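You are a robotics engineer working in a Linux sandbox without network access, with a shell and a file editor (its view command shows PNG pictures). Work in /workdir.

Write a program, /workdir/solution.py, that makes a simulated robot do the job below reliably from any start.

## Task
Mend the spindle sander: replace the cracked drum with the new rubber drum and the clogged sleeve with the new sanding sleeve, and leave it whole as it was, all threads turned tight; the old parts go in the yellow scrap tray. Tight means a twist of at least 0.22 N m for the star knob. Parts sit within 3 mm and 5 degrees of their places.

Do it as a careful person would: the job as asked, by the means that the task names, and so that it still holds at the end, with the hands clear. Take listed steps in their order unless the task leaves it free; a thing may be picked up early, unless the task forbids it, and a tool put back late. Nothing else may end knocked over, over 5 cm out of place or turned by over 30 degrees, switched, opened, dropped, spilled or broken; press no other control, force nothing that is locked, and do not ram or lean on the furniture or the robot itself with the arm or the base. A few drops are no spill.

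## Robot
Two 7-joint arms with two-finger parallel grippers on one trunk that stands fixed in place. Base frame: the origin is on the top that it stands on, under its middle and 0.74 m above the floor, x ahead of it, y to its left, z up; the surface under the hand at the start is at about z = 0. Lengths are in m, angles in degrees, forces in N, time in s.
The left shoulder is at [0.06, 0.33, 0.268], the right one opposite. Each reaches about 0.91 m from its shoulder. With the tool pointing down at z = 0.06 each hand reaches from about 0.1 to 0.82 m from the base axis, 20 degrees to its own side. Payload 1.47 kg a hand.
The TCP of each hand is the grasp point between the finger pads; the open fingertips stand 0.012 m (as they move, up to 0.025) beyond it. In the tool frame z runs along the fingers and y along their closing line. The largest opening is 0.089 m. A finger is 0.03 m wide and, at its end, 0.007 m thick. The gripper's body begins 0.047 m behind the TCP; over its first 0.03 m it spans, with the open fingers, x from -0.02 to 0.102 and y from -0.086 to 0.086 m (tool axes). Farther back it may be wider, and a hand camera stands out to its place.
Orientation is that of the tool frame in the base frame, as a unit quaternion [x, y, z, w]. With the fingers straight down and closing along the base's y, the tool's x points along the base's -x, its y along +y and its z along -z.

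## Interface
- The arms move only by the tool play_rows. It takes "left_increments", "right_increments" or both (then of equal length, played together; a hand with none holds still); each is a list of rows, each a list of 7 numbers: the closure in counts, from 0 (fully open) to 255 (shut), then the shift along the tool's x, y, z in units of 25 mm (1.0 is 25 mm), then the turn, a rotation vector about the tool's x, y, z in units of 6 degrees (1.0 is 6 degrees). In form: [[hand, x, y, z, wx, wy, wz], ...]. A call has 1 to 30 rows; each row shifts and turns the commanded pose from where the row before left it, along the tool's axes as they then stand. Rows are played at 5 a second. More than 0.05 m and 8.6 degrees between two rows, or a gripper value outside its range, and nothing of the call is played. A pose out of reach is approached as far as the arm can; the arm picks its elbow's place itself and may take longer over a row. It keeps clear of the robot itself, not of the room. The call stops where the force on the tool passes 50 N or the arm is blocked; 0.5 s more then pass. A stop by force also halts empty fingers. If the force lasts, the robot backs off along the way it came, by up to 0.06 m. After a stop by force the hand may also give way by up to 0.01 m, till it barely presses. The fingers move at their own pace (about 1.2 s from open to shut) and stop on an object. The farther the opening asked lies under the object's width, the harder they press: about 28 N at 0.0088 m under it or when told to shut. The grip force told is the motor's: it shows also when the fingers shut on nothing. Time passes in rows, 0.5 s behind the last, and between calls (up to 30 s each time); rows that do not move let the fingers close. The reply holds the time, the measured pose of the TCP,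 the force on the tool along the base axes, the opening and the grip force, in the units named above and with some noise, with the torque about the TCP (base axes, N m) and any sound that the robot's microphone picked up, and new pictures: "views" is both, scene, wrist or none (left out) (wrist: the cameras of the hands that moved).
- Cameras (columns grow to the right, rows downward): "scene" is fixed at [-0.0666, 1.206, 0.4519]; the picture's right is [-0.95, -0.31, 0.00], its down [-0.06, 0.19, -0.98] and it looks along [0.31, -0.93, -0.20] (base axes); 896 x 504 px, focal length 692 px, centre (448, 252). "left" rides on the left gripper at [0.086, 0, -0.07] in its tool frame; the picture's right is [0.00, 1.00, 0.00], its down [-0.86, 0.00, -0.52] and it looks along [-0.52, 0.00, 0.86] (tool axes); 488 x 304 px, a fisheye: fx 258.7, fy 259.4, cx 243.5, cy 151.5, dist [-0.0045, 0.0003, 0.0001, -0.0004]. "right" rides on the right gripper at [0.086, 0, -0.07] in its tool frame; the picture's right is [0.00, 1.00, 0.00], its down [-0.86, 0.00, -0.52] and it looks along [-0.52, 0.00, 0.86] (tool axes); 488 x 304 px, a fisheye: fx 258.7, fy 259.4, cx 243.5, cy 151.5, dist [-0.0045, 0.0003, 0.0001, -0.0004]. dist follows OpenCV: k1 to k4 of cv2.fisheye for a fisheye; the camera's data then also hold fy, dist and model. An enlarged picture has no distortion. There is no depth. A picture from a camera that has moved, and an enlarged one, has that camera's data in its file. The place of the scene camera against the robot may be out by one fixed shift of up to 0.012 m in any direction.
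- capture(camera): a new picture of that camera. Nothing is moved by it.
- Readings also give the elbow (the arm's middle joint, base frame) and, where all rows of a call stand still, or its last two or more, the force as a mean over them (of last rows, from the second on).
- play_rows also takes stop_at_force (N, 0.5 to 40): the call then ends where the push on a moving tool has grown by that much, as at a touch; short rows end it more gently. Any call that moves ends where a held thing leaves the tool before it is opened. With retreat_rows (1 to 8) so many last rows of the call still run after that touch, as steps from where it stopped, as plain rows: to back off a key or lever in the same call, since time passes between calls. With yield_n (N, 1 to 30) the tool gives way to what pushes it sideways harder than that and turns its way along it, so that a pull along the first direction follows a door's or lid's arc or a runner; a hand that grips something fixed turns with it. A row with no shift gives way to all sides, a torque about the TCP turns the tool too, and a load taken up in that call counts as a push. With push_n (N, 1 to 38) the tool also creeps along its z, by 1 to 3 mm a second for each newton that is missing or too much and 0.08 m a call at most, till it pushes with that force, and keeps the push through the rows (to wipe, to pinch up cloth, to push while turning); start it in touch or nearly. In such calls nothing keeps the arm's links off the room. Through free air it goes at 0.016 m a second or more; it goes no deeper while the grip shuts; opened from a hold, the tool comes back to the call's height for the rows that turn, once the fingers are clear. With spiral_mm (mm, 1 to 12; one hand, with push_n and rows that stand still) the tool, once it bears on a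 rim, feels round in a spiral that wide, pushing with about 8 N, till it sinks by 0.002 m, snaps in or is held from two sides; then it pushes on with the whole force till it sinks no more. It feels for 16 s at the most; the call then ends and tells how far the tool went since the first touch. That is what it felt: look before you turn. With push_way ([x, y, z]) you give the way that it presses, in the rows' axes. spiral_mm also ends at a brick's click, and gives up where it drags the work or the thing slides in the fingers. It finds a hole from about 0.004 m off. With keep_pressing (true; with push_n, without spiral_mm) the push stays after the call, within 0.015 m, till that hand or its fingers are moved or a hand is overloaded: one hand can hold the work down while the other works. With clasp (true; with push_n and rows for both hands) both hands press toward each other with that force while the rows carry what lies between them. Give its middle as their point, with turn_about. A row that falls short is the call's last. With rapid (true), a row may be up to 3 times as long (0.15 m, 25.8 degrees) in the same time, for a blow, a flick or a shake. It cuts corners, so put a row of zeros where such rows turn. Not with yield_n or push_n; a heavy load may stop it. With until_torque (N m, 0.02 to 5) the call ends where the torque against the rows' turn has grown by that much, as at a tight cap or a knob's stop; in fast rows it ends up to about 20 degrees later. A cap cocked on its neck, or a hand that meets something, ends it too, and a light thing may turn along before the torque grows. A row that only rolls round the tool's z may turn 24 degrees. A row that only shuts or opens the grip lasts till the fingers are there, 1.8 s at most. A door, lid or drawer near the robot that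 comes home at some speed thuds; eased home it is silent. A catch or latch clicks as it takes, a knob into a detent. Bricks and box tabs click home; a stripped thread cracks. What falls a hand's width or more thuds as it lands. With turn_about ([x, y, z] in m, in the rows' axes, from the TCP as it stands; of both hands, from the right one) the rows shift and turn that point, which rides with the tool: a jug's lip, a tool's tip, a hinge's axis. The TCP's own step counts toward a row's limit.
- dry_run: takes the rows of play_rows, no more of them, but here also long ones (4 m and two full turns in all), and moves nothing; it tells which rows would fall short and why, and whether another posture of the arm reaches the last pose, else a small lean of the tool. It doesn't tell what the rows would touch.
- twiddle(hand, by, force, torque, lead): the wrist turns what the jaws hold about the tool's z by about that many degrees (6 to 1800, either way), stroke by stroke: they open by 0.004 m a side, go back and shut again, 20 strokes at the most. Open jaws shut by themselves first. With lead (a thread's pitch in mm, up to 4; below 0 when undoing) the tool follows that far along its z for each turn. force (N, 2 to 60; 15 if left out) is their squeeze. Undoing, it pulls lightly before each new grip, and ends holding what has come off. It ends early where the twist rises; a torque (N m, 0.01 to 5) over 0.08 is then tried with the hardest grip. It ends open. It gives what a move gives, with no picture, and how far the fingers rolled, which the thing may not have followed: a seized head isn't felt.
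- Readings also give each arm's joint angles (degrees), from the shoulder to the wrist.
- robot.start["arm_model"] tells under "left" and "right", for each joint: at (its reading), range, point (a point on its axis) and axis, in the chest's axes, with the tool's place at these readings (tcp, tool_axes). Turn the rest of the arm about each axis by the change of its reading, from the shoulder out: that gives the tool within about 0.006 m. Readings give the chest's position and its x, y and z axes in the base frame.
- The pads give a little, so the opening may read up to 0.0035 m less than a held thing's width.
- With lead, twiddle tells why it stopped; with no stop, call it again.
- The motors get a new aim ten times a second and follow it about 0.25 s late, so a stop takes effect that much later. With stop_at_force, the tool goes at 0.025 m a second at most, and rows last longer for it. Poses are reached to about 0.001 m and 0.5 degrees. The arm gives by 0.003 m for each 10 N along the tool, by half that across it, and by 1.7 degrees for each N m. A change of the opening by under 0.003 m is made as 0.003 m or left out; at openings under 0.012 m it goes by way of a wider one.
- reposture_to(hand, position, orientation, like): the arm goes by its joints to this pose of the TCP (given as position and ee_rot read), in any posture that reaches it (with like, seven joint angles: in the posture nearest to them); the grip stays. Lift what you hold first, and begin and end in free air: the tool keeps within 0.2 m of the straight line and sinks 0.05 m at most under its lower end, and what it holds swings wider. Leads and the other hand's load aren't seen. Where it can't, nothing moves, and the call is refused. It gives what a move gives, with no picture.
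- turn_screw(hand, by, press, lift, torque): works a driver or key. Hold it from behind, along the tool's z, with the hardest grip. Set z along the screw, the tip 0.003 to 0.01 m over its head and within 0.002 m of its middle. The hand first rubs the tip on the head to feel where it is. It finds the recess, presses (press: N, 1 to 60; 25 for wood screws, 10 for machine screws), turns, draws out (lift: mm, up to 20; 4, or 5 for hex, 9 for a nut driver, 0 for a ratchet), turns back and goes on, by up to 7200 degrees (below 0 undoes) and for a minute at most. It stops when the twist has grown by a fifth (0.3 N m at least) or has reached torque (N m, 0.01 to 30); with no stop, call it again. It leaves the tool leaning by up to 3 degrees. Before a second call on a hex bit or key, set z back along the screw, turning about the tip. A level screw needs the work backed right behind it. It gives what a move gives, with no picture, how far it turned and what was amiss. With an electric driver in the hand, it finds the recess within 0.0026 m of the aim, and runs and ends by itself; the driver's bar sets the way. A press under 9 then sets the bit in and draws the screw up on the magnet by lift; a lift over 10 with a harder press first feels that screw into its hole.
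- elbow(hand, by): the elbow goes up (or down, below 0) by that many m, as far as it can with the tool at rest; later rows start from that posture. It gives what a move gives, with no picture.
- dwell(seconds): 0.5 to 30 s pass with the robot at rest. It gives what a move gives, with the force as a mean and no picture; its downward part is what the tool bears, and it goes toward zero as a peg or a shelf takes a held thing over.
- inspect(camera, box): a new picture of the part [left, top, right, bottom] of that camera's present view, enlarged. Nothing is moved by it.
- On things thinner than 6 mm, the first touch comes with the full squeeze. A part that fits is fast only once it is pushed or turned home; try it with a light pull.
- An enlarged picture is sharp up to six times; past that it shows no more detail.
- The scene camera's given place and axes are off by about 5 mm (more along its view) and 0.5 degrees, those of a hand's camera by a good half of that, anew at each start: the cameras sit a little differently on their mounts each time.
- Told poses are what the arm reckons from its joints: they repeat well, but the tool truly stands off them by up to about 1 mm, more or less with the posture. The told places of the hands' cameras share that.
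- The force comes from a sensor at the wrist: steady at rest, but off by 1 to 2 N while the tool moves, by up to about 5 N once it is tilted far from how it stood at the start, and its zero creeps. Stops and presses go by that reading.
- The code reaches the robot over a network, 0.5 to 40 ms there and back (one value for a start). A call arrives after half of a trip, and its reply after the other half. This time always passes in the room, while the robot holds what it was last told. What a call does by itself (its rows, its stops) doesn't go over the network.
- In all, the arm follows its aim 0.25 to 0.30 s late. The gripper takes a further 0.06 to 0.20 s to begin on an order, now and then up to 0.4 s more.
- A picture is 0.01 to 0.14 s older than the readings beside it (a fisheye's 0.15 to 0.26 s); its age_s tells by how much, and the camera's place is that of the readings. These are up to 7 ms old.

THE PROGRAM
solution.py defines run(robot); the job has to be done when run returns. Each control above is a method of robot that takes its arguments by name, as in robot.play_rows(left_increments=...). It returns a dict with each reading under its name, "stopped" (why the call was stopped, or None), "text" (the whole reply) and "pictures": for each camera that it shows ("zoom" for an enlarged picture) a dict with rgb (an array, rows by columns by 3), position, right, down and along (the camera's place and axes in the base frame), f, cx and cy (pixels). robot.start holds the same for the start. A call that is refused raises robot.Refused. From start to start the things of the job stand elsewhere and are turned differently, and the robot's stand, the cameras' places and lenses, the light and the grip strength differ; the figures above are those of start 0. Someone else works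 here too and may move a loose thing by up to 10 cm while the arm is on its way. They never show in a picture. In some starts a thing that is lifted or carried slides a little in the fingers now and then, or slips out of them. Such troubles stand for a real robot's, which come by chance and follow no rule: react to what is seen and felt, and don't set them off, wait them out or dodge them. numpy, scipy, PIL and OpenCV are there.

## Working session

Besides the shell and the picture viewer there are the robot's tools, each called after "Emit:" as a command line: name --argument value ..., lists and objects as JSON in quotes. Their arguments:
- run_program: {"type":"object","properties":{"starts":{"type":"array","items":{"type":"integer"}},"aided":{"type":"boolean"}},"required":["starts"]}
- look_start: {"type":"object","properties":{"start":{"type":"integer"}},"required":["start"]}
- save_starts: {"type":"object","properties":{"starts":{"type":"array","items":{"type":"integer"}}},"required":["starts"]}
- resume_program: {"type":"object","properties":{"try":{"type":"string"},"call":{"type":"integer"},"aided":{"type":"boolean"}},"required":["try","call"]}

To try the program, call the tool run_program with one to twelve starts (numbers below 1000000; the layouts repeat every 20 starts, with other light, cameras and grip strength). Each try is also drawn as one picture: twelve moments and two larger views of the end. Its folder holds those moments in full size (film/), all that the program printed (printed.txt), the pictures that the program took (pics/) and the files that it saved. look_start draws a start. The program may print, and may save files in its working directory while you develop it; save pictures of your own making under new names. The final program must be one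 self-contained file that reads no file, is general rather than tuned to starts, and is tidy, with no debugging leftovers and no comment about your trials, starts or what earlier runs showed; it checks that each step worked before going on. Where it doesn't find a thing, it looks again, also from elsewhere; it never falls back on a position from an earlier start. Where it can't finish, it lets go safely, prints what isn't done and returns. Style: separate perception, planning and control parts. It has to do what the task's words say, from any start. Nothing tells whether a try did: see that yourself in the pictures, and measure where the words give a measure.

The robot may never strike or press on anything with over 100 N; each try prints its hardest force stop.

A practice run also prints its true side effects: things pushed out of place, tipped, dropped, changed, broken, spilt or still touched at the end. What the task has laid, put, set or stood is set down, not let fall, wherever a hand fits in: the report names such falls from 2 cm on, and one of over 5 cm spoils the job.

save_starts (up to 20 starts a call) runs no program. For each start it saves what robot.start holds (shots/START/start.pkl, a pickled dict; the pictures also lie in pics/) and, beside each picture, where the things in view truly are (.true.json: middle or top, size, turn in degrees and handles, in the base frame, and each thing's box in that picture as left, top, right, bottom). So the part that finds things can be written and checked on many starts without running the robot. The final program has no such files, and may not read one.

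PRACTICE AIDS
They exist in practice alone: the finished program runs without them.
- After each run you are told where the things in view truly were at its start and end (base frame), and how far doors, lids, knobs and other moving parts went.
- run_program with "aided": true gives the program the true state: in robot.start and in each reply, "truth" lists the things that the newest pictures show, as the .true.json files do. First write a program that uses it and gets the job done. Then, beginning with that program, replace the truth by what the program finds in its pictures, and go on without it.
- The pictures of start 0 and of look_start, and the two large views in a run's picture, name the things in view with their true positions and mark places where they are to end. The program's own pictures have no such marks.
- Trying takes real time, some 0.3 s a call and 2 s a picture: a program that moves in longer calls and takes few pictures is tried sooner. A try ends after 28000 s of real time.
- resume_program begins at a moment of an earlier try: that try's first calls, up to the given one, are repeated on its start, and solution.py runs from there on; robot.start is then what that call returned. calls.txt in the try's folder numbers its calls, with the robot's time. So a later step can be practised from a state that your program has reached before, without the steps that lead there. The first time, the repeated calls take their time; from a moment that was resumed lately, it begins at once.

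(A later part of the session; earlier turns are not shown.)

```bash
cd /workdir; cat prog/d_ctl.py; cat src/dev.py
```

```text
# ======================================================================================
# Control
# ======================================================================================

class Hand:
    """One arm with its gripper and camera."""

    def __init__(self, robot, side):
        self.robot, self.side = robot, side
        self.sense = 1 if side == "right" else -1  # of its joints' turns about the vertical
        self.mount = np.zeros(6)  # the camera's mount error
        self.spindle = None  # the spindle's place by this arm's own reckoning, once it is calibrated
        self.held = None
        self.hitch = None  # why the last rows did not run to their end
        self._read(robot.start)
        self.aim = self.stance  # the commanded stance, from which rows go on
        self.asked = min(self.opening, FULL_OPENING)

    def _read(self, reply):
        def reading(name):
            return reply[self.side + "_" + name]

        self.stance = Stance(np.array(reading("position")), Rotation.from_quat(reading("ee_rot")))
        self.opening, self.squeeze = reading("opening"), reading("grasp_force")
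        forearm = reading("joint angles")[4]
        self.flip = np.sign(forearm) * (abs(forearm) > 110)  # which way the wrist is flipped, or zero
        return reply

    def _row(self, shift=(0, 0, 0), turn=(0, 0, 0)):
        closure = np.clip(255 * (1 - self.asked / FULL_OPENING), 0, 255)
        return [float(value) for value in (closure, *np.divide(shift, 0.025), *np.divide(turn, 6))]

    def _rows(self, stances, step, turn):
        """Rows from the present aim through the stances. The wrist never goes round by the back."""
        rows, start = [], self.aim
        for end in stances:
            swing = (twist_of(self.side, end) - twist_of(self.side, start)
                     + wrap(easy_yaw(self.side, end.tcp) - easy_yaw(self.side, start.tcp)))
            rest = (start.rot.inv() * spin(-swing) * end.rot).as_rotvec(degrees=True)
            count = int(np.ceil(max(np.linalg.norm(end.tcp - start.tcp) / step,
                                    (abs(swing) + np.linalg.norm(rest)) / turn, 1e-6)))
            before = start.rot
            for k in range(1, count + 1):
                after = spin(swing * k / count) * start.rot * Rotation.from_rotvec(rest * k / count, degrees=True)
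                rows.append(self._row(before.inv().apply(end.tcp - start.tcp) / count,
                                      (before.inv() * after).as_rotvec(degrees=True)))
                before = after
            start = end
        return rows

    def _play(self, rows, **options):
        """Play rows. Returns whether they ran to their end."""
        for first in range(0, len(rows), 30):
            reply = self._read(self.robot.play_rows(**{self.side + "_increments": rows[first:first + 30]}, **options))
            self.hitch = reply["stopped"] or next((key for key in reply if "out of reach" in key), None)
            if self.hitch:
                self.aim = self.stance
                return False
        return True

    def reaches(self, stances):
        rows = self._rows(stances, 0.25, 70)
        return "every row is in reach" in self.robot.dry_run(**{self.side + "_increments": rows[:30]})

    def move(self, *stances, step=0.03):
        """Move through free air, from where the tool is measured to be, and come to rest."""
        self.aim = self.stance
        rows = self._rows(stances, step, 8) + [self._row()] * 2
        self.aim = stances[-1]
        if not self._play(rows):
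            raise Trouble("the %s hand was stopped on its way (%s)" % (self.side, self.hitch))

    def ease(self, *stances, force, step=0.004):
        """Move slowly and stop at a touch. Returns whether the hand got there."""
        rows = self._rows(stances, step, 8)
        self.aim = stances[-1]
        return self._play(rows, stop_at_force=force)

    def holds_fast(self):
        """Pull lightly on what the fingers hold. Returns whether it resists."""
        self.ease(raised(self.aim, 0.004), force=4, step=0.002)
        return "force" in (self.hitch or "")

    def feel_in(self, force):
        """Press down and feel round in a small spiral for the way in."""
        way = [float(value) for value in self.aim.rot.inv().apply(-UP)]
        self._play([self._row()] * 5, push_n=force, spiral_mm=4, push_way=way)
        self.aim = self.stance

    def roll(self, degrees, **options):
        """Turn an upright tool about its own axis; positive is clockwise from above."""
        count = int(np.ceil(abs(degrees) / 24))
        self.aim = Stance(self.aim.tcp, self.aim.rot * spin(degrees))
        return self._play([self._row(turn=(0, 0, degrees / count))] * count, **options)

    def tighten(self, torque):
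        """Screw on what is between the fingers. Returns whether the torque was reached."""
        reply = self.robot.twiddle(hand=self.side, by=720, force=30, torque=torque, lead=THREAD_PITCH * 1000)
        self._read(reply)
        self.aim, self.asked = self.stance, self.opening
        return "torque asked for" in (reply["stopped"] or "")

    def grip(self, width):
        self.asked = min(width, FULL_OPENING)
        self._play([self._row()])

    def feel_for(self, width):
        """Close step by step from a width, till the fingers press firmly on something."""
        for step in np.arange(width, 0.012, -0.004):
            if self.squeeze < 17:
                self.grip(step)

    def grips(self, width=None):
        """Whether the fingers press on something; if a width is given, on something about that wide."""
        return self.squeeze > 3 and (width is None or -0.007 < self.opening - width < 0.005)

    def rise(self):
        """Go up, and in if the arm is stretched, till the hand is high over everything."""
        if self.stance.tcp[2] < SWING_Z - 0.01:
            outward = self.aim.tcp[:2] - ARM_BASES[self.side]
            place = ARM_BASES[self.side] + outward * min(1.0, SWING_RADIUS / np.linalg.norm(outward))
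            self.move(Stance(at(place, SWING_Z), self.aim.rot))

    def _repose(self, stance, flip, bend):
        """Go to a stance with the wrist bent so far; by the joints where the arm finds a way."""
        roll = -self.sense * twist_of(self.side, stance)
        like = [self.sense * wrap(easy_yaw(self.side, stance.tcp) - 180), -15, 0, 110,
                160 * flip, -bend if flip else bend, roll - 160 * flip]
        with suppress(self.robot.Refused):
            self._read(self.robot.reposture_to(hand=self.side, position=stance.tcp.tolist(),
                                               orientation=stance.rot.as_quat().tolist(),
                                               like=[float(angle) for angle in like]))
        self.move(stance)

    def swing_to(self, stance, flipped=False):
        """Go high over the bench into an easy posture.

        With the wrist flipped, the hand hangs on the near side of the forearm and gets closer to its own base.
        """
        self.rise()
        flip = np.copysign(flipped, -self.sense * twist_of(self.side, stance))
        if flip != self.flip:
            halfway = straight_wrist(self.side, -90 * self.sense * (self.flip or flip))
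            self.move(halfway)
            self._repose(halfway, flip, 25)
        self._repose(stance, flip, 85)

    def unflip(self):
        if self.flip:
            self.swing_to(lookouts(self.side)[0])

    def _view(self, picture):
        return View(picture, self.stance.tcp, self.stance.rot, self.opening, self.mount)

    def first_view(self):
        return self._view(self.robot.start["pictures"][self.side])

    def look(self):
        return self._view(self.robot.capture(camera=self.side)["pictures"][self.side])

    def zoom(self, centres, radius):
        """An enlarged picture of what lies within a radius of the given points."""
        right, down, along = self.stance.rot.apply(CAMERA_AXES)
        wide = self._view(dict(self.robot.start["pictures"][self.side], right=right, down=down, along=along))
        pixels = wide.project(np.reshape(centres, (-1, 1, 3)) + radius * np.array([right, -right, down, -down]))
        low, high = pixels.min((0, 1)), pixels.max((0, 1))
        size = np.array(wide.rgb.shape[1::-1])
        side = int(np.clip((high - low).max(), 60, size.min()))
        corner = np.clip((low + high - side) / 2, 0, size - side).astype(int).tolist()
        box = corner + [value + side for value in corner]
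        return self._view(self.robot.inspect(camera=self.side, box=box)["pictures"]["zoom"])




# ---------------------------------------------------------------- development wrapper
import pickle as _pk
class _Spy:
    def __init__(s, robot):
        s._r = robot; s.start = robot.start; s.Refused = robot.Refused; s.n = 0; s.log = []; s.truth = {}; s.tag = ''
        s._shown = {}
        s._keep('start', {}, robot.start)
    def _keep(s, name, kw, rep):
        for t in rep.get('truth', []):
            if 'centre' in t: s.truth[t['name']] = t
        d = {k: v for k, v in rep.items() if k not in ('pictures', 'text')}
        if rep.get('pictures'):
            d['pictures'] = {c: {**{k: v for k, v in p.items() if k != 'rgb'}, 'png': cv2.imencode('.png', p['rgb'])[1]} for c, p in rep['pictures'].items()}
            job = _JOBS[-1] if _JOBS else None
            if job and hasattr(job, 'hand'):
                h, sc = job.hand, job.scene
                d['state'] = dict(side=h.side, mount=h.mount.copy(), tcp=h.stance.tcp.copy(), quat=h.stance.rot.as_quat(), opening=h.opening,
                                  spindle=sc.spindle, table=sc.table and tuple(sc.table), tray=sc.tray and tuple(sc.tray),
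                                  poses={p.name: tuple(v) for p, v in sc.poses.items()}, held=h.held and (h.held.part.name, tuple(h.held.pose)),
                                  relief=sc.relief.heights.astype(np.float16))
        s.log.append((s.n, name, kw, s.tag, d, {k: dict(v) for k, v in s.truth.items()}))
    def __getattr__(s, name):
        f = getattr(s._r, name)
        def call(**kw):
            rep = f(**kw); s.n += 1; s._keep(name, kw, rep)
            side = kw.get('hand') or ('left' if 'left_increments' in kw else 'right' if 'right_increments' in kw else None)
            ex = {k: v for k, v in rep.items() if not k.startswith(('left_', 'right_', 'chest', 'text', 'pictures', 'time_s', 'stopped', 'truth', 'every row')) and 'joints allow' not in k}
            opt = {k: v for k, v in kw.items() if not k.endswith('increments') and k not in ('hand', 'position', 'orientation', 'like')}
            if name == 'dry_run':
                if ex: _log('  #%d dry %s' % (s.n, str(ex)[:150]))
            elif side:
                R = Rotation.from_quat(rep[side + '_ee_rot']).as_matrix()
                _log('  #%d %s %s %s t%.0f p%s yaw%.0f F%s M%s o%.4f g%.0f J%s %s %s' % (s.n, side[0], name[:7], opt or '', rep['time_s'], rep[side + '_position'], np.degrees(np.arctan2(-R[0, 1], R[1, 1])), rep[side + '_contact_force'], rep[side + '_moment'], rep[side + '_opening'], rep[side + '_grasp_force'], [int(j) for j in rep[side + '_joint angles']], (rep['stopped'] or '')[:110], ex or ''))
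                for t in rep.get('truth', []):
                    if 'centre' not in t or 'board' in t['name']: continue
                    key = (tuple(t['centre']), t['tilt'])
                    if t['name'] in s._shown and s._shown[t['name']] != key:
                        _log('        T %s %s yaw %s tilt %s  in tool %s' % (t['name'], t['centre'], t['yaw'], t['tilt'], np.round(1000 * R.T @ (np.array(t['centre']) - rep[side + '_position']), 1)))
                    s._shown[t['name']] = key
            else:
                _log('  #%d %s %s %s' % (s.n, name, s.tag, opt))
            return rep
        return call
_lines = []
_JOBS = []
_job_init = Job.__init__
def _init(self, robot):
    _JOBS.append(self); _job_init(self, robot)
Job.__init__ = _init
def _log(t): _lines.append(t)
_exams = []
_examine = Job.examine
def _examine_logged(self, part, pose, off):
    import sys
    view, fit = _examine(self, part, pose, off)
    spy = self.hand.robot; t = spy.truth.get(part.name)
    f = sys._getframe(1); chain = []
    while f and len(chain) < 6: chain.append(f.f_code.co_name); f = f.f_back
    chain = [c for c in chain if c[0] != '<']
    err = t and np.linalg.norm(np.array(t['centre']) - fit.centre)
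    _exams.append((spy.n, part.name, tuple(pose), tuple(fit), chain, t))
    _log('      E %s %s tilt %.0f m%.2f b%.2f c%.2f err %s %s' % (part.name, fit.centre.round(3), tilt_of(part, fit), match_of(view, part, fit), match_of(view, part, fit, BOLD), colour_share(view, part, fit), t and int(err * 1000), '/'.join(chain[:4])))
    return view, fit
Job.examine = _examine_logged
_print = print
def print(*a):
    t = ' '.join(str(x) for x in a); _lines.append(t); _print(t)
_run = run
def run(robot):
    spy = _Spy(robot)
    try: _run(spy)
    finally:
        open('log.txt', 'w').write('\n'.join(_lines) + '\n')
        _pk.dump(spy.log, open('log.pkl', 'wb')); _pk.dump(_exams, open('exams.pkl', 'wb'))
```

```bash
cd /workdir; sed -n 1,330p prog/e_job.py
```

```text
# ======================================================================================
# The job
# ======================================================================================

TIGHT = 0.4  # N m; well over the 0.22 asked for
LEANING_TILTS = (70, 45)  # of a part that has come to rest against something
ATTEMPTS = 14  # for each part's way from one place to the next


class Job:
    def __init__(self, robot):
        self.scene = Scene()
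        self.setbacks = (Trouble, robot.Refused)
        self.hands = {side: Hand(robot, side) for side in ARM_BASES}
        self.hand = self.hands["right"]  # the one at work
        self.parked = None  # the side of the other one, once it is out of the way
        self.last_seen = {}  # where each part was, to begin a search there
        self.ruled_out = []  # places where the part at hand seemed to be, but wasn't, or could not be taken
        self.bar = CLEAR  # the match that a search asks for
        self.tight = True

    # ---------------------------------------------------------------- getting about

    def use(self, side):
        """Put one hand to work, with the other out of its way."""
        other = other_side(side)
        if self.parked != other:
            self.parked = None
            for name, stance in ((other, parking(other)), (side, lookouts(side)[0])):
                self.hand = self.hands[name]
                self.hand.swing_to(stance)
            self.parked = other

    def route(self, goal):
        hand = self.hand
        return self.scene.route(hand.side, hand.aim, goal, hand_points(hand.asked, hand.held))

    def travel(self, goal):
        self.hand.move(*self.route(goal))

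    def first_in_reach(self, stances, down=0.0):
        """The first of the stances that the arm can reach from above, with a little to spare."""
        for stance in stances[:60]:
            inward = spin(easy_yaw(self.hand.side, stance.tcp)).apply([0.006, 0, -down])
            if self.hand.reaches(self.route(raised(stance, 0.03)) + [stance, Stance(stance.tcp + inward, stance.rot)]):
                return stance
        return None

    # ---------------------------------------------------------------- looking

    def look(self):
        view = self.hand.look()
        self.scene.relief.carve(view)
        return view

    def views_from_above(self):
        """Wide pictures from one lookout after another, by the hand at work and then by the other."""
        for side in sorted(self.hands, key=lambda side: self.hands[side] is not self.hand):
            for stance in lookouts(side):
                self.use(side)
                self.hand.grip(FULL_OPENING)
                self.hand.rise()
                if self.hand.reaches([stance]):
                    self.hand.move(stance)
                    yield self.look()

    def views_over(self, place, height):
        """Wide pictures of a place from one side after another."""
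        hand = self.hand if self.hand.held else self.hands[self.scene.sides_for(place, self.hand.side)[0]]
        opening = hand.asked if hand.held else FULL_OPENING
        self.reckon_by(hand.side)
        for stance in self.scene.overlooks(hand.side, place, height, hand_points(opening, hand.held)):
            self.use(hand.side)
            hand.grip(opening)
            if hand.reaches(self.route(stance)):
                self.travel(stance)
                yield self.look()

    def locate(self, views):
        """Find the sander and the tray, adding pictures from above to the given ones."""
        scene = self.scene
        for count, view in enumerate(self.views_from_above(), 1):
            views.append(view)
            spindle, tray = find_ring(views), find_tray(views)
            if count >= 2 and spindle is not None and tray is not None:
                break
        else:
            raise Trouble("the sander or the tray is nowhere to be seen")
        table, scene.tray = find_table(views, spindle), tray
        if all(hand.spindle is None for hand in self.hands.values()) or apart(table.centre, scene.table.centre) > 0.015:
            scene.table = table
            scene.move_spindle(spindle)
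            for hand in self.hands.values():
                hand.spindle = None

    def survey(self):
        scene, views = self.scene, [hand.first_view() for hand in self.hands.values()]
        for view in views:
            scene.relief.carve(view)
        self.locate(views)
        for part in (OLD_DRUM, OLD_SLEEVE, WASHER, KNOB):
            scene.poses[part] = upright(at(scene.spindle, part.seat))
        for part in NEW_PARTS:
            view = self.look()
            guesses = suggest_resting(view, part, scene.supports(view.eye, scene.spindle, 1.0), 0)
            quality, pose = self.pick_out(part, [guesses])
            scene.poses[part] = pose if quality > CLEAR else self.search(part)
        return True

    def calibrate(self):
        """Look at the red ring from several sides, for the camera's mount and the spindle's exact place."""
        hand, scene = self.hand, self.scene
        hand.grip(FULL_OPENING)
        (low, high), views = twist_range(hand.side, scene.spindle, 180), []
        for z, twist in ((0.33, low), (0.33, high), (0.25, high), (0.25, (low + high) / 2), (0.25, low)):
            self.travel(twisted(hand.side, at(scene.spindle, z), twist))
            views.append(hand.zoom(at(scene.spindle, TABLE_Z), RING_RADIUS + 0.02))
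            if z > 0.3:
                self.look()
        result = calibrate_on_ring(views, scene.spindle)
        if result is None:
            self.locate([])
            raise Trouble("the spindle's ring could not be measured")
        hand.mount, hand.spindle = result

    def reckon_by(self, side):
        """Take the spindle's place from one arm, which is calibrated first if need be."""
        if self.hands[side].spindle is None:
            self.use(side)
            self.calibrate()
        self.scene.move_spindle(self.hands[side].spindle)

    def examine(self, part, pose, off):
        """Fit a part to an enlarged picture of where it should be. Returns the picture and the pose."""
        view = self.hand.zoom(pose.centre, np.hypot(part.radius, part.half) + 0.008 + off)
        if apart(pose.centre, self.scene.spindle) < 0.004 and tilt_of(part, pose) < 5:
            return view, refine_on_spindle(view, part, pose, self.hand.spindle is not None)
        if self.scene.at_spindle(pose):
            return view, refine_leaning(view, part, pose)
        view.cover(self.scene.bodies(part), nearer_than=np.linalg.norm(pose.centre - view.eye) + 0.02)
        return view, refine_resting(view, part, pose, off)

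    def confirm(self, part, expected, off=0.004):
        """Look closely at where a part should be, and note where it is. Raises if it isn't there."""
        self.scene.poses.pop(part, None)
        self.last_seen[part] = expected.centre
        view, pose = self.examine(part, expected, off)
        if match_of(view, part, pose) < SURE:
            raise Trouble("the %s is not where it was expected" % part.name)
        self.scene.poses[part] = pose
        return pose

    def may_be_at(self, part, pose):
        return self.scene.is_plausible(part, pose) and all(apart(pose.centre, no) > 0.015 for no in self.ruled_out)

    def pick_out(self, part, kinds):
        """Examine guesses at a part's pose and return the best sighting.

        The kinds of guesses go from usual to odd; an odder one has to be clearly more like the picture.
        """
        best = best_of([])
        for guesses in kinds:
            fits = [self.examine(part, guess, 0.002) for guess in guesses if self.may_be_at(part, guess)]
            sighting = best_of(Sighting(likeness(close, part, pose), pose)
                               for close, pose in fits if self.may_be_at(part, pose))
            if sighting.quality > best.quality + 0.04:
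                best = sighting
        return best

    def spot(self, part, view, around, radius):
        """The best sighting of a part near a place, in the wide picture just taken."""
        scene, kinds = self.scene, []
        if apart(around, scene.spindle) < radius:
            kinds = [suggest_on_spindle(view, part, scene.spindle), suggest_perched(view, part, scene.spindle)]
        view.cover(scene.bodies(part))
        supports = scene.supports(view.eye, around, radius)
        tilts = (0, *part.falls, *(LEANING_TILTS if self.bar < CLEAR else ()))
        return self.pick_out(part, [suggest_resting(view, part, supports, tilt) for tilt in tilts] + kinds)

    def look_closer(self, part, sighting):
        """Look from close by and from several sides, if the arm can, at a part and at the room round it."""
        place = sighting.pose.centre
        return best_of([self.spot(part, view, place, 0.04) for view in self.views_over(place, 0.15)] or [sighting])

    def search(self, part):
        """Look for a part round where it last was, then all over the bench.

        After a search in vain, the next also takes a part that leans on something or shows less clearly.
        """
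        place = self.last_seen.get(part, self.scene.spindle)
        nearby = self.views_over(place, 0.22) if part in self.last_seen else []
        for views, radius in ((nearby, 0.2), (self.views_from_above(), 1.0)):
            for view in views:
                glimpse = self.spot(part, view, place, radius)
                if glimpse.quality > self.bar - 0.08:
                    try:
                        quality, pose = self.look_closer(part, glimpse)
                    finally:
                        self.ruled_out.append(glimpse.pose.centre)
                    if quality > self.bar:
                        self.ruled_out.pop()
                        return pose
        self.bar, self.ruled_out = max(self.bar - 0.04, SURE + 0.08), []
        self.locate([])
        raise Trouble("the %s is nowhere to be seen" % part.name)

    def check_hold(self):
        """Make sure that the part is still in the fingers."""
        hand = self.hand
        if not hand.grips():
            part, hand.held = hand.held.part, None
            self.last_seen[part] = hand.stance.tcp
            raise Trouble("the %s has left the fingers" % part.name)

    def look_at_load(self, *also):
        """Measure how the part sits in the fingers now. Returns the picture."""
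        hand = self.hand
        self.check_hold()
        part, pose = hand.held.part, out_of_tool(hand.held.pose, hand.stance)
        view = hand.zoom(ends_of(part, pose) + list(also), 0.04 if also else 0.03)
        pose, quality = refine_held(view, part, pose)
        if quality > SURE:
            hand.held = Held(part, into_tool(pose, hand.stance))
        return view

    def find_tray_again(self):
        trays = (find_tray([view]) for view in self.views_over(self.scene.tray.centre, 0.33))
        self.scene.tray = next(filter(None, trays), self.scene.tray)

    def check_tray(self):
        """Make sure that the tray is still under the hand."""
        tray, quality = fit_box([self.look()], "yellow", TRAY_RIM_Z, self.scene.tray, 0.015, 8.0)
        if quality < 0.25 or apart(tray.centre, self.scene.tray.centre) > 0.012:
            self.find_tray_again()
            raise Trouble("the tray has been moved")

    # ---------------------------------------------------------------- taking and putting

    def choose_grasp(self, part):
        """Put a hand to work that can take the part, and return the stance for it."""
        scene = self.scene
        sides = scene.sides_for(scene.poses[part].centre, self.hand.side if part in NEW_PARTS else "right")
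        for plan, side in product((scene.grasps, scene.rough_grasps), sides):
            self.reckon_by(side)
            stances = plan(side, part)
            if stances:
                self.use(side)
            stance = self.first_in_reach([stance for stance in stances if wrist_gap(side, stance) >= FOLDED_GAP])
            close_in = [stance for stance in stances
                        if wrist_gap(side, stance) < FOLDED_GAP and abs(lean_of(stance.rot)) < MAX_LEAN]
            if close_in and not stance:
                self.hand.swing_to(Stance(at(close_in[0].tcp, SWING_Z), close_in[0].rot), flipped=True)
                stance = self.first_in_reach(close_in)
            if stance:
                return stance
            self.hand.unflip()
        self.ruled_out.append(scene.poses.pop(part).centre)
        raise Trouble("no hand can get at the %s" % part.name)

    def reach_round(self, part):
        """Bring open fingers round a part, looking at it again on the way down. Returns its pose."""
        stance = chosen = self.choose_grasp(part)
        hand, scene = self.hand, self.scene
        pose = planned = scene.poses[part]
        hand.grip(open_width(part, into_tool(pose, stance)))
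        for gap, off in ((0.05, 0.006), (0.012, 0.002)):
            top = max(top_of(part, pose), STUD_TOP_Z * scene.on_spindle(pose))
            hover = Stance(at(stance.tcp, top + gap + 0.027), stance.rot)
            if pose is planned:
                self.travel(hover)
            else:
                hand.move(hover, step=0.015)
            pose = self.confirm(part, pose, off)
            if apart(pose.centre, planned.centre) > 0.015:
                raise Trouble("the %s has been moved" % part.name)
            stance = shifted_with(part, planned, pose, chosen)
        hand.move(Stance(at(stance.tcp, hover.tcp[2]), stance.rot))
        del scene.poses[part]
        if not hand.ease(stance, force=4) and hand.stance.tcp[2] > stance.tcp[2] + 0.002:
            raise Trouble("the fingers did not get down round the %s (%s)" % (part.name, hand.hitch))
        return pose

    def close_on(self, part, pose):
        """Close the fingers and check by their opening what they hold."""
        hand = self.hand
        in_tool = into_tool(pose, hand.stance)
        held = Held(part, Pose(in_tool.centre * [1, 0, 1], in_tool.frame))
        if is_skew(held):
            hand.feel_for(breadth(*held) - part.squeeze)
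        else:
            hand.grip(part.width - part.squeeze)
        by_hub, by_flange = hand.grips(part.width), hand.grips(2 * part.radius)
        if not (by_hub or by_flange or is_skew(held) and hand.grips()):
            self.ruled_out.append(pose.centre)
            raise Trouble("the fingers did not close on the %s" % part.name)
        lies_flat = not is_lying(part, pose) and not self.scene.at_spindle(pose)
        if lies_flat and by_hub != by_flange and by_flange != (tilt_of(part, pose) > 90):
            self.scene.poses[part] = Pose(pose.centre, pose.frame * [1, -1, -1])
            raise Trouble("the %s lies the other way up" % part.name)
        hand.held = held

    def lift(self):
        """Raise the held part off its support, or right off the spindle. Returns whether it came free."""
        hand = self.hand
        part, pose = hand.held.part, out_of_tool(hand.held.pose, hand.aim)
        to_top = STUD_TOP_Z + 0.008 + part.half - pose.centre[2] if self.scene.on_spindle(pose) else 0.0
        way = max(to_top, 0.01) * UP + self.scene.way_out(part, pose)
        came_free = hand.ease(Stance(hand.aim.tcp + way, hand.aim.rot), force=15, step=0.005)
        self.check_hold()
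        return came_free

    def take(self, part):
        """Take a part. Returns whether it is held ready to be fitted."""
        pose = self.reach_round(part)
        ready = is_square(part, pose, self.hand.aim)
        if part is KNOB and self.scene.on_spindle(pose):
            self.unscrew(pose)
        else:
            self.close_on(part, pose)
        if not self.lift():
            raise Trouble("the %s does not come free" % part.name)
        self.hand.unflip()
        return ready

    def let_go(self):
        """Open, rise clear and see that the part stands where it was put."""
        hand = self.hand
        part, pose = hand.held.part, out_of_tool(hand.held.pose, hand.stance)
        hand.grip(hand.opening + 0.018)
        hand.held, self.last_seen[part] = None, pose.centre
```

```bash
cd /workdir; sed -n 330,600p prog/e_job.py
```

```text
        hand.held, self.last_seen[part] = None, pose.centre
        hand.move(raised(hand.aim, 0.06), step=0.012)
        if tilt_of(part, pose) < 25:
            height = pose.centre[2] if self.scene.on_spindle(pose) else self.scene.floor(pose.centre) + part.half
            self.confirm(part, upright(at(pose.centre, height), bearing_of(pose.frame[:, 0])))

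    def set_down(self, box, floor_z):
        """Put the held part on a free spot of the sander's table or of the tray, upright if the wrist allows."""
        hand, held = self.hand, self.hand.held
        for lean in set_down_leans(held, lean_of(hand.aim.rot)):
            stance = self.first_in_reach(self.scene.set_downs(hand.side, held, box, floor_z, lean), 0.005)
            if stance:
                break
        else:
            raise Trouble("there is no spot for the %s" % held.part.name)
        spot = out_of_tool(held.pose, stance).centre
        self.travel(raised(stance, 0.06 if box is self.scene.tray else 0.025))
        self.look_at_load()
        if box is self.scene.tray:
            self.check_tray()
        lean += wrap(righting_lean(hand.held) - righting_lean(held), 180)
        stance = stance_over(hand.held, downward(yaw_of(stance.rot), lean), spot, floor_z)
        hand.move(Stance(at(stance.tcp, hand.aim.tcp[2]), stance.rot))
        if hand.ease(raised(stance, 0.006), force=4, step=0.005):
            hand.ease(raised(stance, -0.012), force=3, step=0.002)
        self.check_hold()
        if hand.stance.tcp[2] > stance.tcp[2] + 0.012:
            raise Trouble("something is in the way under the %s" % held.part.name)
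        self.let_go()

    def line_up(self, twist):
        """Hold the part upright just over the stud, by what the camera shows of both."""
        hand, scene = self.hand, self.scene
        part = hand.held.part
        way_down = STUD_TOP_Z + 0.01 - part.seat + part.half
        stance = self.first_in_reach(scene.fittings(hand.side, hand.held, twist), way_down)
        if stance is None:
            raise Trouble("the %s cannot be brought over the spindle" % part.name)
        self.travel(raised(stance, 0.012))
        for _ in range(4):
            view = self.look_at_load(at(scene.spindle, TABLE_Z))
            place = ring_middle(view, hand.spindle)
            rot = downward(yaw_of(stance.rot), righting_lean(hand.held))
            stance = stance_over(hand.held, rot, hand.spindle if place is None else place, STUD_TOP_Z + 0.008)
            error = max(apart(stance.tcp, hand.aim.tcp) / 0.001, abs(lean_of(rot) - lean_of(hand.aim.rot)))
            hand.move(stance, step=0.01)
            if error < 1.5:
                break

    def lower_on(self, height, force):
        """Lower the held part along the spindle till it rests with its centre at a height."""
        hand = self.hand

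        def left_to_go():
            return out_of_tool(hand.held.pose, hand.stance).centre[2] - height

        for attempt in range(3):
            if attempt:
                hand.feel_in(8)
                self.check_hold()
            if left_to_go() < 0.008 or hand.ease(raised(hand.aim, 0.006 - left_to_go()), force=force):
                hand.ease(raised(hand.aim, -0.004 - left_to_go()), force=4, step=0.002)
            self.check_hold()
            if left_to_go() > 0.002:
                self.look_at_load()
            if left_to_go() < 0.002:
                return
        raise Trouble("the %s does not go down the spindle" % hand.held.part.name)

    def slide_on(self):
        part = self.hand.held.part
        self.line_up(0.0)
        self.lower_on(part.seat, 8 if part.reversible else 4)
        self.let_go()

    # ---------------------------------------------------------------- the star knob

    def regrip_knob(self, height, twist):
        """Open, wind the wrist to the start of a stroke and take the knob again."""
        hand = self.hand
        hand.grip(KNOB.width + 0.012)
        hand.roll(twist_of(hand.side, hand.aim) - twist)
        hand.move(twisted(hand.side, at(hand.spindle, height + KNOB.reach), twist))
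        hand.grip(KNOB.width - KNOB.squeeze)
        if not hand.grips(KNOB.width):
            raise Trouble("the fingers found no knob to turn")

    def unscrew(self, pose):
        """Turn the knob off stroke by stroke; it ends free in the fingers."""
        hand, height = self.hand, pose.centre[2]
        self.tight = False
        for start, end in strokes(hand.side, hand.spindle, pose, 1):
            self.regrip_knob(height, start)
            if not hand.roll(start - end):
                raise Trouble("the star knob could not be turned (%s)" % hand.hitch)
            rise = THREAD_PITCH * (end - start) / 360
            hand.ease(raised(hand.aim, rise), force=15)
            height = min(height + rise, KNOB_LOOSE_Z)
            if not hand.holds_fast():
                pose = upright(hand.aim.tcp - KNOB.reach * UP, yaw_of(hand.aim.rot))
                hand.held = Held(KNOB, into_tool(pose, hand.aim))
                return
        raise Trouble("the star knob does not come off")

    def start_thread(self):
        """Turn the held knob about the stud and make sure that the thread has caught it."""
        hand, start = self.hand, self.hand.aim
        pivot, turn = at(hand.spindle, 0.0), twist_range(hand.side, hand.spindle)[0] - twist_of(hand.side, start)
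        hand.ease(*[Stance(pivot + spin(angle).apply(start.tcp - pivot) + (angle / 360 * THREAD_PITCH - 0.0003) * UP,
                           spin(angle) * start.rot) for angle in np.linspace(0, turn, 16)], force=15)
        self.check_hold()
        if not hand.holds_fast():
            raise Trouble("the star knob has not caught its thread")

    def run_down(self):
        """Screw the knob down from where it sits on the stud, and tighten it."""
        pose = self.reach_round(KNOB)
        hand, height = self.hand, pose.centre[2]
        for start, end in strokes(hand.side, hand.spindle, pose, -1):
            self.regrip_knob(height, start)
            height = max(height - THREAD_PITCH * (start - end) / 360, KNOB.seat)
            if not hand.roll(start - end, until_torque=0.1):
                self.tight = any(hand.tighten(TIGHT) for _ in range(4))
                break
        hand.grip(KNOB.width + 0.022)
        hand.move(Stance(at(hand.spindle, hand.aim.tcp[2] + 0.05), hand.aim.rot), step=0.012)
        self.confirm(KNOB, upright(at(hand.spindle, KNOB.seat)))

    def screw_on(self):
        self.line_up(MAX_TWIST)
        self.lower_on(KNOB_LOOSE_Z, 4)
        self.start_thread()
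        self.let_go()
        self.run_down()

    # ---------------------------------------------------------------- the whole

    def back_out(self):
        """Rise clear after a step that failed, and stand any held part on the sander's table."""
        hand = self.hand
        if not hand.held:
            hand.grip(max(hand.asked, hand.opening + 0.016))
            clear = raised(hand.aim, np.clip(0.4 - hand.aim.tcp[2], 0.001, 0.05))
            if not hand.ease(clear, force=15, step=0.005):
                eased = relaxed(hand.side, hand.aim)
                hand.ease(eased, Stance(at(eased.tcp, clear.tcp[2]), eased.rot), force=8)
            hand.unflip()
        elif self.lift():
            self.set_down(self.scene.table, TABLE_Z)
        else:
            self.let_go()

    def recover(self):
        """Get the hand empty and clear. As a last resort, its load is lowered where it is."""
        for _ in range(3):
            try:
                return self.back_out()
            except self.setbacks as trouble:
                print("Backing out:", trouble)
                self.scene.variety += 1
        hand = self.hand
        if hand.held:
            hand.ease(Stance(at(hand.aim.tcp, 0.02), hand.aim.rot), force=4)
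            self.last_seen[hand.held.part], hand.held = hand.stance.tcp, None
        self.back_out()

    def persist(self, attempt):
        """Repeat an attempt till it finds its work done."""
        self.scene.variety, self.ruled_out, self.bar = 0, [], CLEAR
        for _ in range(ATTEMPTS):
            try:
                if attempt():
                    return
            except self.setbacks as trouble:
                print("Trying again:", trouble)
                self.scene.variety += 1
                self.recover()
        raise Trouble("%d attempts were not enough" % ATTEMPTS)

    def bring(self, part, is_there, put, sides=("left", "right")):
        """Take a part and put it, till it is seen to be there.

        A part that isn't held squarely, or that the wrong hand had to fetch, is first put on the table.
        After repeated setbacks, what is known of its pose is no longer trusted.
        """
        def attempt():
            if part not in self.scene.poses or self.scene.variety > 1:
                self.scene.poses.pop(part, None)
                self.scene.poses[part] = self.search(part)
            if is_there(self.scene.poses[part]):
                return True
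            if self.take(part) and self.hand.side in sides:
                put()
            else:
                self.set_down(self.scene.table, TABLE_Z)
            return False

        self.persist(attempt)

    def lay_aside(self, part):
        scene = self.scene
        self.bring(part, lambda pose: not scene.at_spindle(pose), lambda: self.set_down(scene.table, TABLE_Z))

    def scrap(self, part):
        scene = self.scene
        self.bring(part, scene.in_tray, lambda: self.set_down(scene.tray, TRAY_FLOOR_Z), ["right"])

    def mount(self, part):
        self.bring(part, lambda pose: self.scene.is_seated(part, pose), self.slide_on)

    def fasten(self):
        self.bring(KNOB, lambda pose: self.tight and self.scene.is_seated(KNOB, pose), self.screw_on)

    def review_scrap(self):
        """Look into the tray once more, and put back an old part that isn't there."""
        self.use("right")
        self.find_tray_again()
        for part in OLD_PARTS:
            view, pose = self.examine(part, self.scene.poses[part], 0.003)
            if match_of(view, part, pose) < SURE:
                del self.scene.poses[part]
        for part in OLD_PARTS:
            self.scrap(part)

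    def steps(self):
        return [("find the sander, the tray and the new parts", lambda: self.persist(self.survey)),
                ("take off the star knob", lambda: self.lay_aside(KNOB)),
                ("take off the clamp washer", lambda: self.lay_aside(WASHER)),
                ("put the clogged sleeve in the tray", lambda: self.scrap(OLD_SLEEVE)),
                ("put the cracked drum in the tray", lambda: self.scrap(OLD_DRUM)),
                ("fit the new rubber drum", lambda: self.mount(NEW_DRUM)),
                ("fit the new sanding sleeve", lambda: self.mount(NEW_SLEEVE)),
                ("refit the clamp washer", lambda: self.mount(WASHER)),
                ("screw the star knob on tight", self.fasten),
                ("see that both old parts are in the tray", self.review_scrap)]


def run(robot):
    job = Job(robot)
    steps = job.steps()
    try:
        while steps:
            steps[0][1]()
            print("Done:", steps.pop(0)[0])
    except job.setbacks as trouble:
        print("Giving up:", trouble)
        print("Not done:", "; ".join(name for name, _ in steps))
```

```bash
cd /workdir; ls runs | tail -20; cat lj.sh lg.sh ex.sh inj.sh; cat runs/031_start123/printed.txt | head -60
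```

```text
029_start110
029_start111
029_start112
029_start113
029_start114
029_start115
029_start116
029_start117
030_start110
030_start116
030_start117
030_start118
030_start119
030_start120
031_start121
031_start122
031_start123
031_start124
031_start125
031_start126
#!/bin/sh
# lj.sh RUN FROMCALL TOCALL : compact log with joints
awk -v a=$2 -v b=$3 '{ if (match($0,/^  #[0-9]+/)) n=substr($0,4,RLENGTH-3)+0; if (n>=a && n<=b) print }' /workdir/runs/$1/log.txt | grep -v "inspect" | sed -e 's/play_ro//; s/ F\[[^]]*\] M\[[^]]*\]//; s/, /,/g; s/  */ /g; s/{.stop_at_force.: \([0-9]*\)}/f\1/; s/hand would fall short.: //; s/in tool.*//' | cut -c1-${4:-170}
#!/bin/sh
# compact log: lg.sh run [from to]
sed -n "${2:-1},${3:-100000}p" /workdir/runs/$1/log.txt | sed -e 's/play_ro//; s/stopped in row/STOP/; s/(\(left\|right\) hand): the force on the tool changed.*//; s/{.stop_at_force.: \([0-9]*\)}/f\1/; s/J\[[^]]*\]//; s/, /,/g; s/  */ /g' | cut -c1-200
#!/bin/sh
# ex.sh RUN PARTPREFIX [minmatch] [from] [to] : examined fits with call numbers
awk -v p="$2" -v mm=${3:-0.6} -v a=${4:-0} -v b=${5:-99999} '{ if (match($0,/^  #[0-9]+/)) n=substr($0,4,RLENGTH-3)+0; if (n<a || n>b) next; if ($1=="E" && index($0," E " p)) { match($0,/ m[0-9.]+/); if (substr($0,RSTART+2,RLENGTH-2)+0>=mm || index($0,"confirm")) print "#" n, $0 } else if ($0 ~ /^Trying|FOUND|^Backing|^Done/) print $0 }' /workdir/runs/$1/log.txt | sed -e 's/  */ /g; s/ E [a-z ]*\[/ [/; s/pick_out\/spot\///; s/confirm\/.*/CONF/; s/look_closer.*/close/; s/search\/search/far/' | cut -c1-120
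#!/bin/sh
# inj.sh "{'carries': [..], 'count': n}"
cd /workdir
python3 - "$1" <<'P'
import sys
open('/workdir/exp/_inj.py','w').write(open('/workdir/exp/inject.py').read().replace('__PLAN__', sys.argv[1]))
P
./build.sh dev exp/_inj.py
INJECT [('star knob', 0, [0.56]), ('clamp washer', 1, [0.8]), ('star knob', 1, [0.34])]
Trying again: INJECTED drop of star knob
Backing out: the star knob has left the fingers
Trying again: the star knob is nowhere to be seen
Trying again: the new sanding sleeve is not where it was expected
Trying again: the left hand was stopped on its way (left hand out of reach, approached as far as the arm can)
Trying again: the new sanding sleeve is nowhere to be seen
Trying again: the new sanding sleeve is nowhere to be seen
Trying again: no hand can get at the new sanding sleeve
Trying again: the new sanding sleeve is nowhere to be seen
Trying again: no hand can get at the new sanding sleeve
Trying again: the new sanding sleeve is nowhere to be seen
Trying again: no hand can get at the new sanding sleeve
Trying again: the new sanding sleeve is nowhere to be seen
Trying again: no hand can get at the new sanding sleeve
Trying again: the new sanding sleeve is nowhere to be seen
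Trying again: no hand can get at the new sanding sleeve
Trying again: no hand can get at the new sanding sleeve
Giving up: 14 attempts were not enough
Not done: fit the new sanding sleeve; refit the clamp washer; screw the star knob on tight; see that both old parts are in the tray
END 4
```

```bash
cd /workdir; grep -n "out of reach\|Trying again\|Done" runs/031_start123/log.txt | cut -c1-330 | head -50
```

```text
61:Done: find the sander, the tray and the new parts
173:Trying again: INJECTED drop of star knob
342:Trying again: the star knob is nowhere to be seen
437:Done: take off the star knob
469:Done: take off the clamp washer
497:Done: put the clogged sleeve in the tray
526:Done: put the cracked drum in the tray
557:Done: fit the new rubber drum
563:Trying again: the new sanding sleeve is not where it was expected
584:  #457 l play_ro  t920 p[0.1539, 0.2196, 0.1993] yaw130 F[-0.1, -0.4, 0.1] M[0.05, -0.02, -0.01] o0.0889 g0 J[8, -87, 26, 167, 26, 98, -36]  {'left hand out of reach, approached as far as the arm can': "row 21 (row 21: the arm would meet the robot's body; short by 0.025 m and 0.0 degrees)"}
585:Trying again: the left hand was stopped on its way (left hand out of reach, approached as far as the arm can)
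678:Trying again: the new sanding sleeve is nowhere to be seen
840:Trying again: the new sanding sleeve is nowhere to be seen
898:Trying again: no hand can get at the new sanding sleeve
1011:Trying again: the new sanding sleeve is nowhere to be seen
1084:Trying again: no hand can get at the new sanding sleeve
1243:Trying again: the new sanding sleeve is nowhere to be seen
1310:Trying again: no hand can get at the new sanding sleeve
1461:Trying again: the new sanding sleeve is nowhere to be seen
1534:Trying again: no hand can get at the new sanding sleeve
1693:Trying again: the new sanding sleeve is nowhere to be seen
1783:Trying again: no hand can get at the new sanding sleeve
1863:Trying again: no hand can get at the new sanding sleeve
```

```bash
cd /workdir; sed -n 557,600p runs/031_start123/log.txt | cut -c1-260; cat exp/st.py; cat exp/g1.py
```

```text
Done: fit the new rubber drum
  #436 l play_ro  t889 p[0.2154, 0.0806, 0.2208] yaw122 F[-0.1, -0.4, -0.2] M[0.05, -0.01, 0.0] o0.0650 g0 J[50, -35, 6, 149, 4, 65, -4]  
  #437 l play_ro  t893 p[0.1893, 0.2856, 0.1359] yaw177 F[-0.3, -0.5, 0.0] M[0.04, -0.06, -0.02] o0.0650 g0 J[22, -50, -10, 169, -2, 79, 15]  
        T new sanding sleeve [0.164, 0.237, 0.03] yaw -54.0 tilt 0  in tool [ 14.9  50.  107.2]
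  #438 inspect  {'camera': 'left', 'box': [169, 17, 313, 161]}
      E new sanding sleeve [0.197 0.29  0.03 ] tilt 0 m0.25 b0.10 c0.00 err 68 confirm/reach_round/take/attempt
Trying again: the new sanding sleeve is not where it was expected
  #439 l play_ro  t895 p[0.1893, 0.2855, 0.1359] yaw177 F[-0.3, -0.6, -0.1] M[0.06, -0.04, -0.03] o0.0809 g0 J[22, -50, -10, 169, -2, 79, 15]  
        T new sanding sleeve [0.155, 0.22, 0.03] yaw -55.0 tilt 0  in tool [  7.4  67.4 110. ]
  #440 l play_ro {'stop_at_force': 15} t897 p[0.1899, 0.2853, 0.1867] yaw177 F[-0.2, -0.5, -0.3] M[0.05, -0.01, -0.02] o0.0809 g0 J[23, -53, -9, 162, -2, 89, 16]  
  #441 l play_ro  t898 p[0.189, 0.2858, 0.1864] yaw177 F[-0.1, -0.3, 0.0] M[0.02, -0.03, -0.02] o0.0889 g0 J[23, -53, -9, 162, -2, 89, 16]  
  #443 l play_ro  t901 p[0.1899, 0.2861, 0.22] yaw161 F[0.1, -0.7, -0.2] M[0.09, 0.02, -0.01] o0.0889 g0 J[28, -79, -5, 166, -5, 92, 7]  
  #444 capture  {'camera': 'left'}
  #445 inspect  {'camera': 'left', 'box': [267, 64, 349, 146]}
      E new sanding sleeve [0.154 0.219 0.03 ] tilt 0 m0.90 b0.67 c1.00 err 1 pick_out/spot/search/search
  #446 inspect  {'camera': 'left', 'box': [263, 63, 345, 145]}
      E new sanding sleeve [0.154 0.219 0.03 ] tilt 0 m0.93 b0.67 c1.00 err 1 pick_out/spot/search/search
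  #447 l play_ro  t904 p[0.1899, 0.2861, 0.22] yaw161 F[-0.2, -0.5, 0.1] M[0.06, -0.03, -0.02] o0.0889 g0 J[28, -79, -5, 166, -5, 92, 7]  
  #449 l play_ro  t911 p[0.1542, 0.2193, 0.2326] yaw30 F[0.1, -0.5, 0.2] M[0.07, 0.03, -0.01] o0.0889 g0 J[42, -75, 4, 163, 4, 91, -105]  
  #450 capture  {'camera': 'left'}
  #451 inspect  {'camera': 'left', 'box': [202, 47, 285, 130]}
      E new sanding sleeve [0.154 0.22  0.03 ] tilt 0 m0.90 b0.67 c1.00 err 1 pick_out/spot/look_closer/search
  #452 inspect  {'camera': 'left', 'box': [204, 35, 289, 120]}
      E new sanding sleeve [0.144 0.217 0.03 ] tilt 0 m0.38 b0.13 c1.00 err 11 pick_out/spot/look_closer/search
  #453 l play_ro  t914 p[0.1542, 0.2193, 0.2327] yaw30 F[0.1, -0.5, 0.4] M[0.08, 0.02, -0.01] o0.0889 g0 J[42, -75, 4, 163, 4, 91, -105]  
  #454 dry {'left hand would fall short': "row 7 (row 7: the arm would meet the robot's body; short by 0.072 m and 0.0 degrees; no clear posture reaches the last
  #455 l play_ro  t915 p[0.1542, 0.2193, 0.2327] yaw30 F[0.0, -0.6, 0.3] M[0.09, 0.0, -0.01] o0.0889 g0 J[42, -75, 4, 163, 4, 91, -105]  
  #457 l play_ro  t920 p[0.1539, 0.2196, 0.1993] yaw130 F[-0.1, -0.4, 0.1] M[0.05, -0.02, -0.01] o0.0889 g0 J[8, -87, 26, 167, 26, 98, -36]  {'left hand out of reach, approached as far as the arm can': "row 21 (row 21: the arm would meet the robot's body; shor
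Trying again: the left hand was stopped on its way (left hand out of reach, approached as far as the arm can)
  #458 l play_ro  t921 p[0.1539, 0.2196, 0.1996] yaw130 F[-0.1, -0.5, 0.2] M[0.05, -0.01, 0.0] o0.0889 g0 J[8, -87, 26, 167, 26, 98, -36]  
  #459 l play_ro {'stop_at_force': 15} t924 p[0.1537, 0.2197, 0.2491] yaw130 F[0.0, -0.2, -0.1] M[0.04, 0.0, -0.01] o0.0889 g0 J[4, -83, 21, 159, 22, 102, -37]  
  #460 l play_ro  t924 p[0.1537, 0.2198, 0.2489] yaw130 F[-0.2, -0.5, -0.1] M[0.06, -0.02, -0.01] o0.0889 g0 J[4, -83, 21, 159, 22, 102, -37]  
  #462 l play_ro  t927 p[0.1893, 0.2859, 0.2204] yaw161 F[0.0, -0.6, 0.0] M[0.07, -0.01, 0.0] o0.0889 g0 J[-11, -83, 17, 165, 17, 97, -25]  
  #463 capture  {'camera': 'left'}
  #464 l play_ro  t930 p[0.1893, 0.2858, 0.2204] yaw161 F[0.1, -0.5, 0.1] M[0.05, 0.01, 0.0] o0.0889 g0 J[-11, -83, 17, 165, 17, 97, -25]  
  #466 l play_ro  t935 p[0.1898, 0.2869, 0.2729] yaw61 F[-0.1, -0.5, -0.1] M[0.06, -0.01, 0.0] o0.0889 g0 J[25, -74, -3, 156, -3, 97, -94]  
  #467 capture  {'camera': 'left'}
  #468 l play_ro  t936 p[0.1898, 0.2869, 0.2729] yaw61 F[0.1, -0.4, 0.0] M[0.04, 0.01, -0.01] o0.0889 g0 J[25, -74, -3, 156, -3, 97, -94]  
  #469 dry {'left hand would fall short': "row 5 (row 5: the arm would meet the robot's body; short by 0.0 m and 16.0 degrees; another posture of the arm reaches
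  #470 l play_ro  t936 p[0.1898, 0.2869, 0.2729] yaw61 F[0.2, -0.3, -0.2] M[0.02, 0.02, -0.01] o0.0889 g0 J[25, -74, -3, 156, -3, 97, -94]  
  #471 l play_ro  t938 p[0.1892, 0.2854, 0.3803] yaw61 F[0.2, -0.6, 0.2] M[0.06, 0.03, 0.0] o0.0889 g0 J[26, -63, -2, 135, -2, 108, -93]  
  #473 l play_ro  t942 p[0.3697, 0.0992, 0.4286] yaw180 F[0.1, -0.5, -0.2] M[0.05, 0.02, 0.0] o0.0889 g0 J[-15, -20, 39, 98, 13, 97, 23]  
  #474 capture  {'camera': 'left'}
  #475 inspect  {'camera': 'left', 'box': [223, 110, 283, 170]}
"""helpers to rebuild scene and views from the logged state"""
import sys; sys.path.insert(0,'/workdir')
import pickle, cv2, numpy as np
from scipy.spatial.transform import Rotation
def prog():
    import glob
    G={'__name__':'sol'}; exec(compile(''.join(open(f).read() for f in sorted(glob.glob('/workdir/prog/[a-e]_*.py'))),'sol','exec'),G)
    G['PARTS']={p.name:p for p in G.values() if isinstance(p,G['Part'])}
    return G
def load(run): return pickle.load(open('/workdir/runs/%s/log.pkl'%run,'rb'))
def scene(G,s):
    sc=G['Scene'](); sc.spindle=s['spindle']; sc.table=s['table'] and G['Box'](*s['table']); sc.tray=s['tray'] and G['Box'](*s['tray'])
    sc.poses={G['PARTS'][k]:G['Pose'](*v) for k,v in s['poses'].items()}; sc.relief.heights=s['relief'].astype(np.float32); return sc
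def view(G,d):
    s=d['state']; p=next(iter(d['pictures'].values())); pic={**{k:v for k,v in p.items() if k!='png'},'rgb':cv2.imdecode(p['png'],1)}
    return G['View'](pic,s['tcp'],Rotation.from_quat(s['quat']),s['opening'],s['mount'])
from exp.st import *
import sys
G=prog(); run,n,name=sys.argv[1],int(sys.argv[2]),sys.argv[3]
L=load(run); d=[e for e in L if e[0]<=n and 'state' in e[4]][-1][4]
sc=scene(G,d['state']); part=G['PARTS'][name]
E=[e for e in pickle.load(open('runs/%s/exams.pkl'%run,'rb')) if e[0]<=n and e[1]==name]
t=E[-1][5]; e=min(E[-8:],key=lambda e:np.linalg.norm(e[3][0]-t['centre']))
pose=G['Pose'](*e[3]); sc.poses[part]=pose; print(pose.centre,pose.frame[:,2],sc.table,sc.tray)
for side in ('right','left'):
    for f in (sc.grasps,sc.rough_grasps):
        st=f(side,part); print(side,f.__name__,len(st),[(round(G['twist_of'](side,s)),round(G['lean_of'](s.rot))) for s in st[:5]])
xs=np.arange(-0.15,0.16,0.01)
pts=pose.centre+G['grid_of'](xs[::-1],xs[::-1],[0]).reshape(len(xs),len(xs),3)
for row in sc.skyline(pts,part): print(' '.join('%2d'%round(h*100) if h>0.002 else ' .' for h in row))
```

```bash
cd /workdir; ./ex.sh 031_start123 "new sand" 0.7 460 900 | head -70
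```

```text
Trying again: the new sanding sleeve is nowhere to be seen
#562 [0.154 0.219 0.03 ] tilt 0 m0.92 b0.67 c1.00 err 1 far
#564 [0.134 0.216 0.018] tilt 30 m0.78 b0.47 c1.00 err 24 far
#565 [0.139 0.212 0.024] tilt 30 m0.73 b0.42 c1.00 err 19 far
Trying again: the new sanding sleeve is nowhere to be seen
#702 [0.154 0.219 0.03 ] tilt 0 m0.92 b0.67 c1.00 err 1 far
#704 [0.135 0.217 0.02 ] tilt 30 m0.77 b0.48 c1.00 err 22 far
#705 [0.155 0.219 0.031] tilt 0 m0.94 b0.71 c1.00 err 0 far
#706 [0.155 0.219 0.03 ] tilt 0 m0.95 b0.70 c1.00 err 0 far
#727 [0.15 0.197 0.02 ] tilt 28 m0.70 b0.45 c1.00 err 25 far
#739 [0.141 0.21 0.022] tilt 27 m0.79 b0.52 c1.00 err 19 close
 FOUND #743 new sanding sleeve [0.141 0.21 0.022] tilt 27 true ([0.155, 0.22, 0.03], 0)
Trying again: no hand can get at the new sanding sleeve
Trying again: the new sanding sleeve is nowhere to be seen
#861 [0.154 0.219 0.03 ] tilt 0 m0.91 b0.68 c1.00 err 1 far
#862 [0.135 0.216 0.021] tilt 31 m0.78 b0.47 c1.00 err 22 far
#863 [0.154 0.219 0.03 ] tilt 0 m0.91 b0.67 c1.00 err 1 far
#864 [0.155 0.219 0.03 ] tilt 0 m0.91 b0.67 c1.00 err 1 far
#884 [0.149 0.195 0.016] tilt 29 m0.79 b0.54 c1.00 err 28 far
#885 [0.151 0.202 0.027] tilt 31 m0.73 b0.43 c1.00 err 18 far
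```

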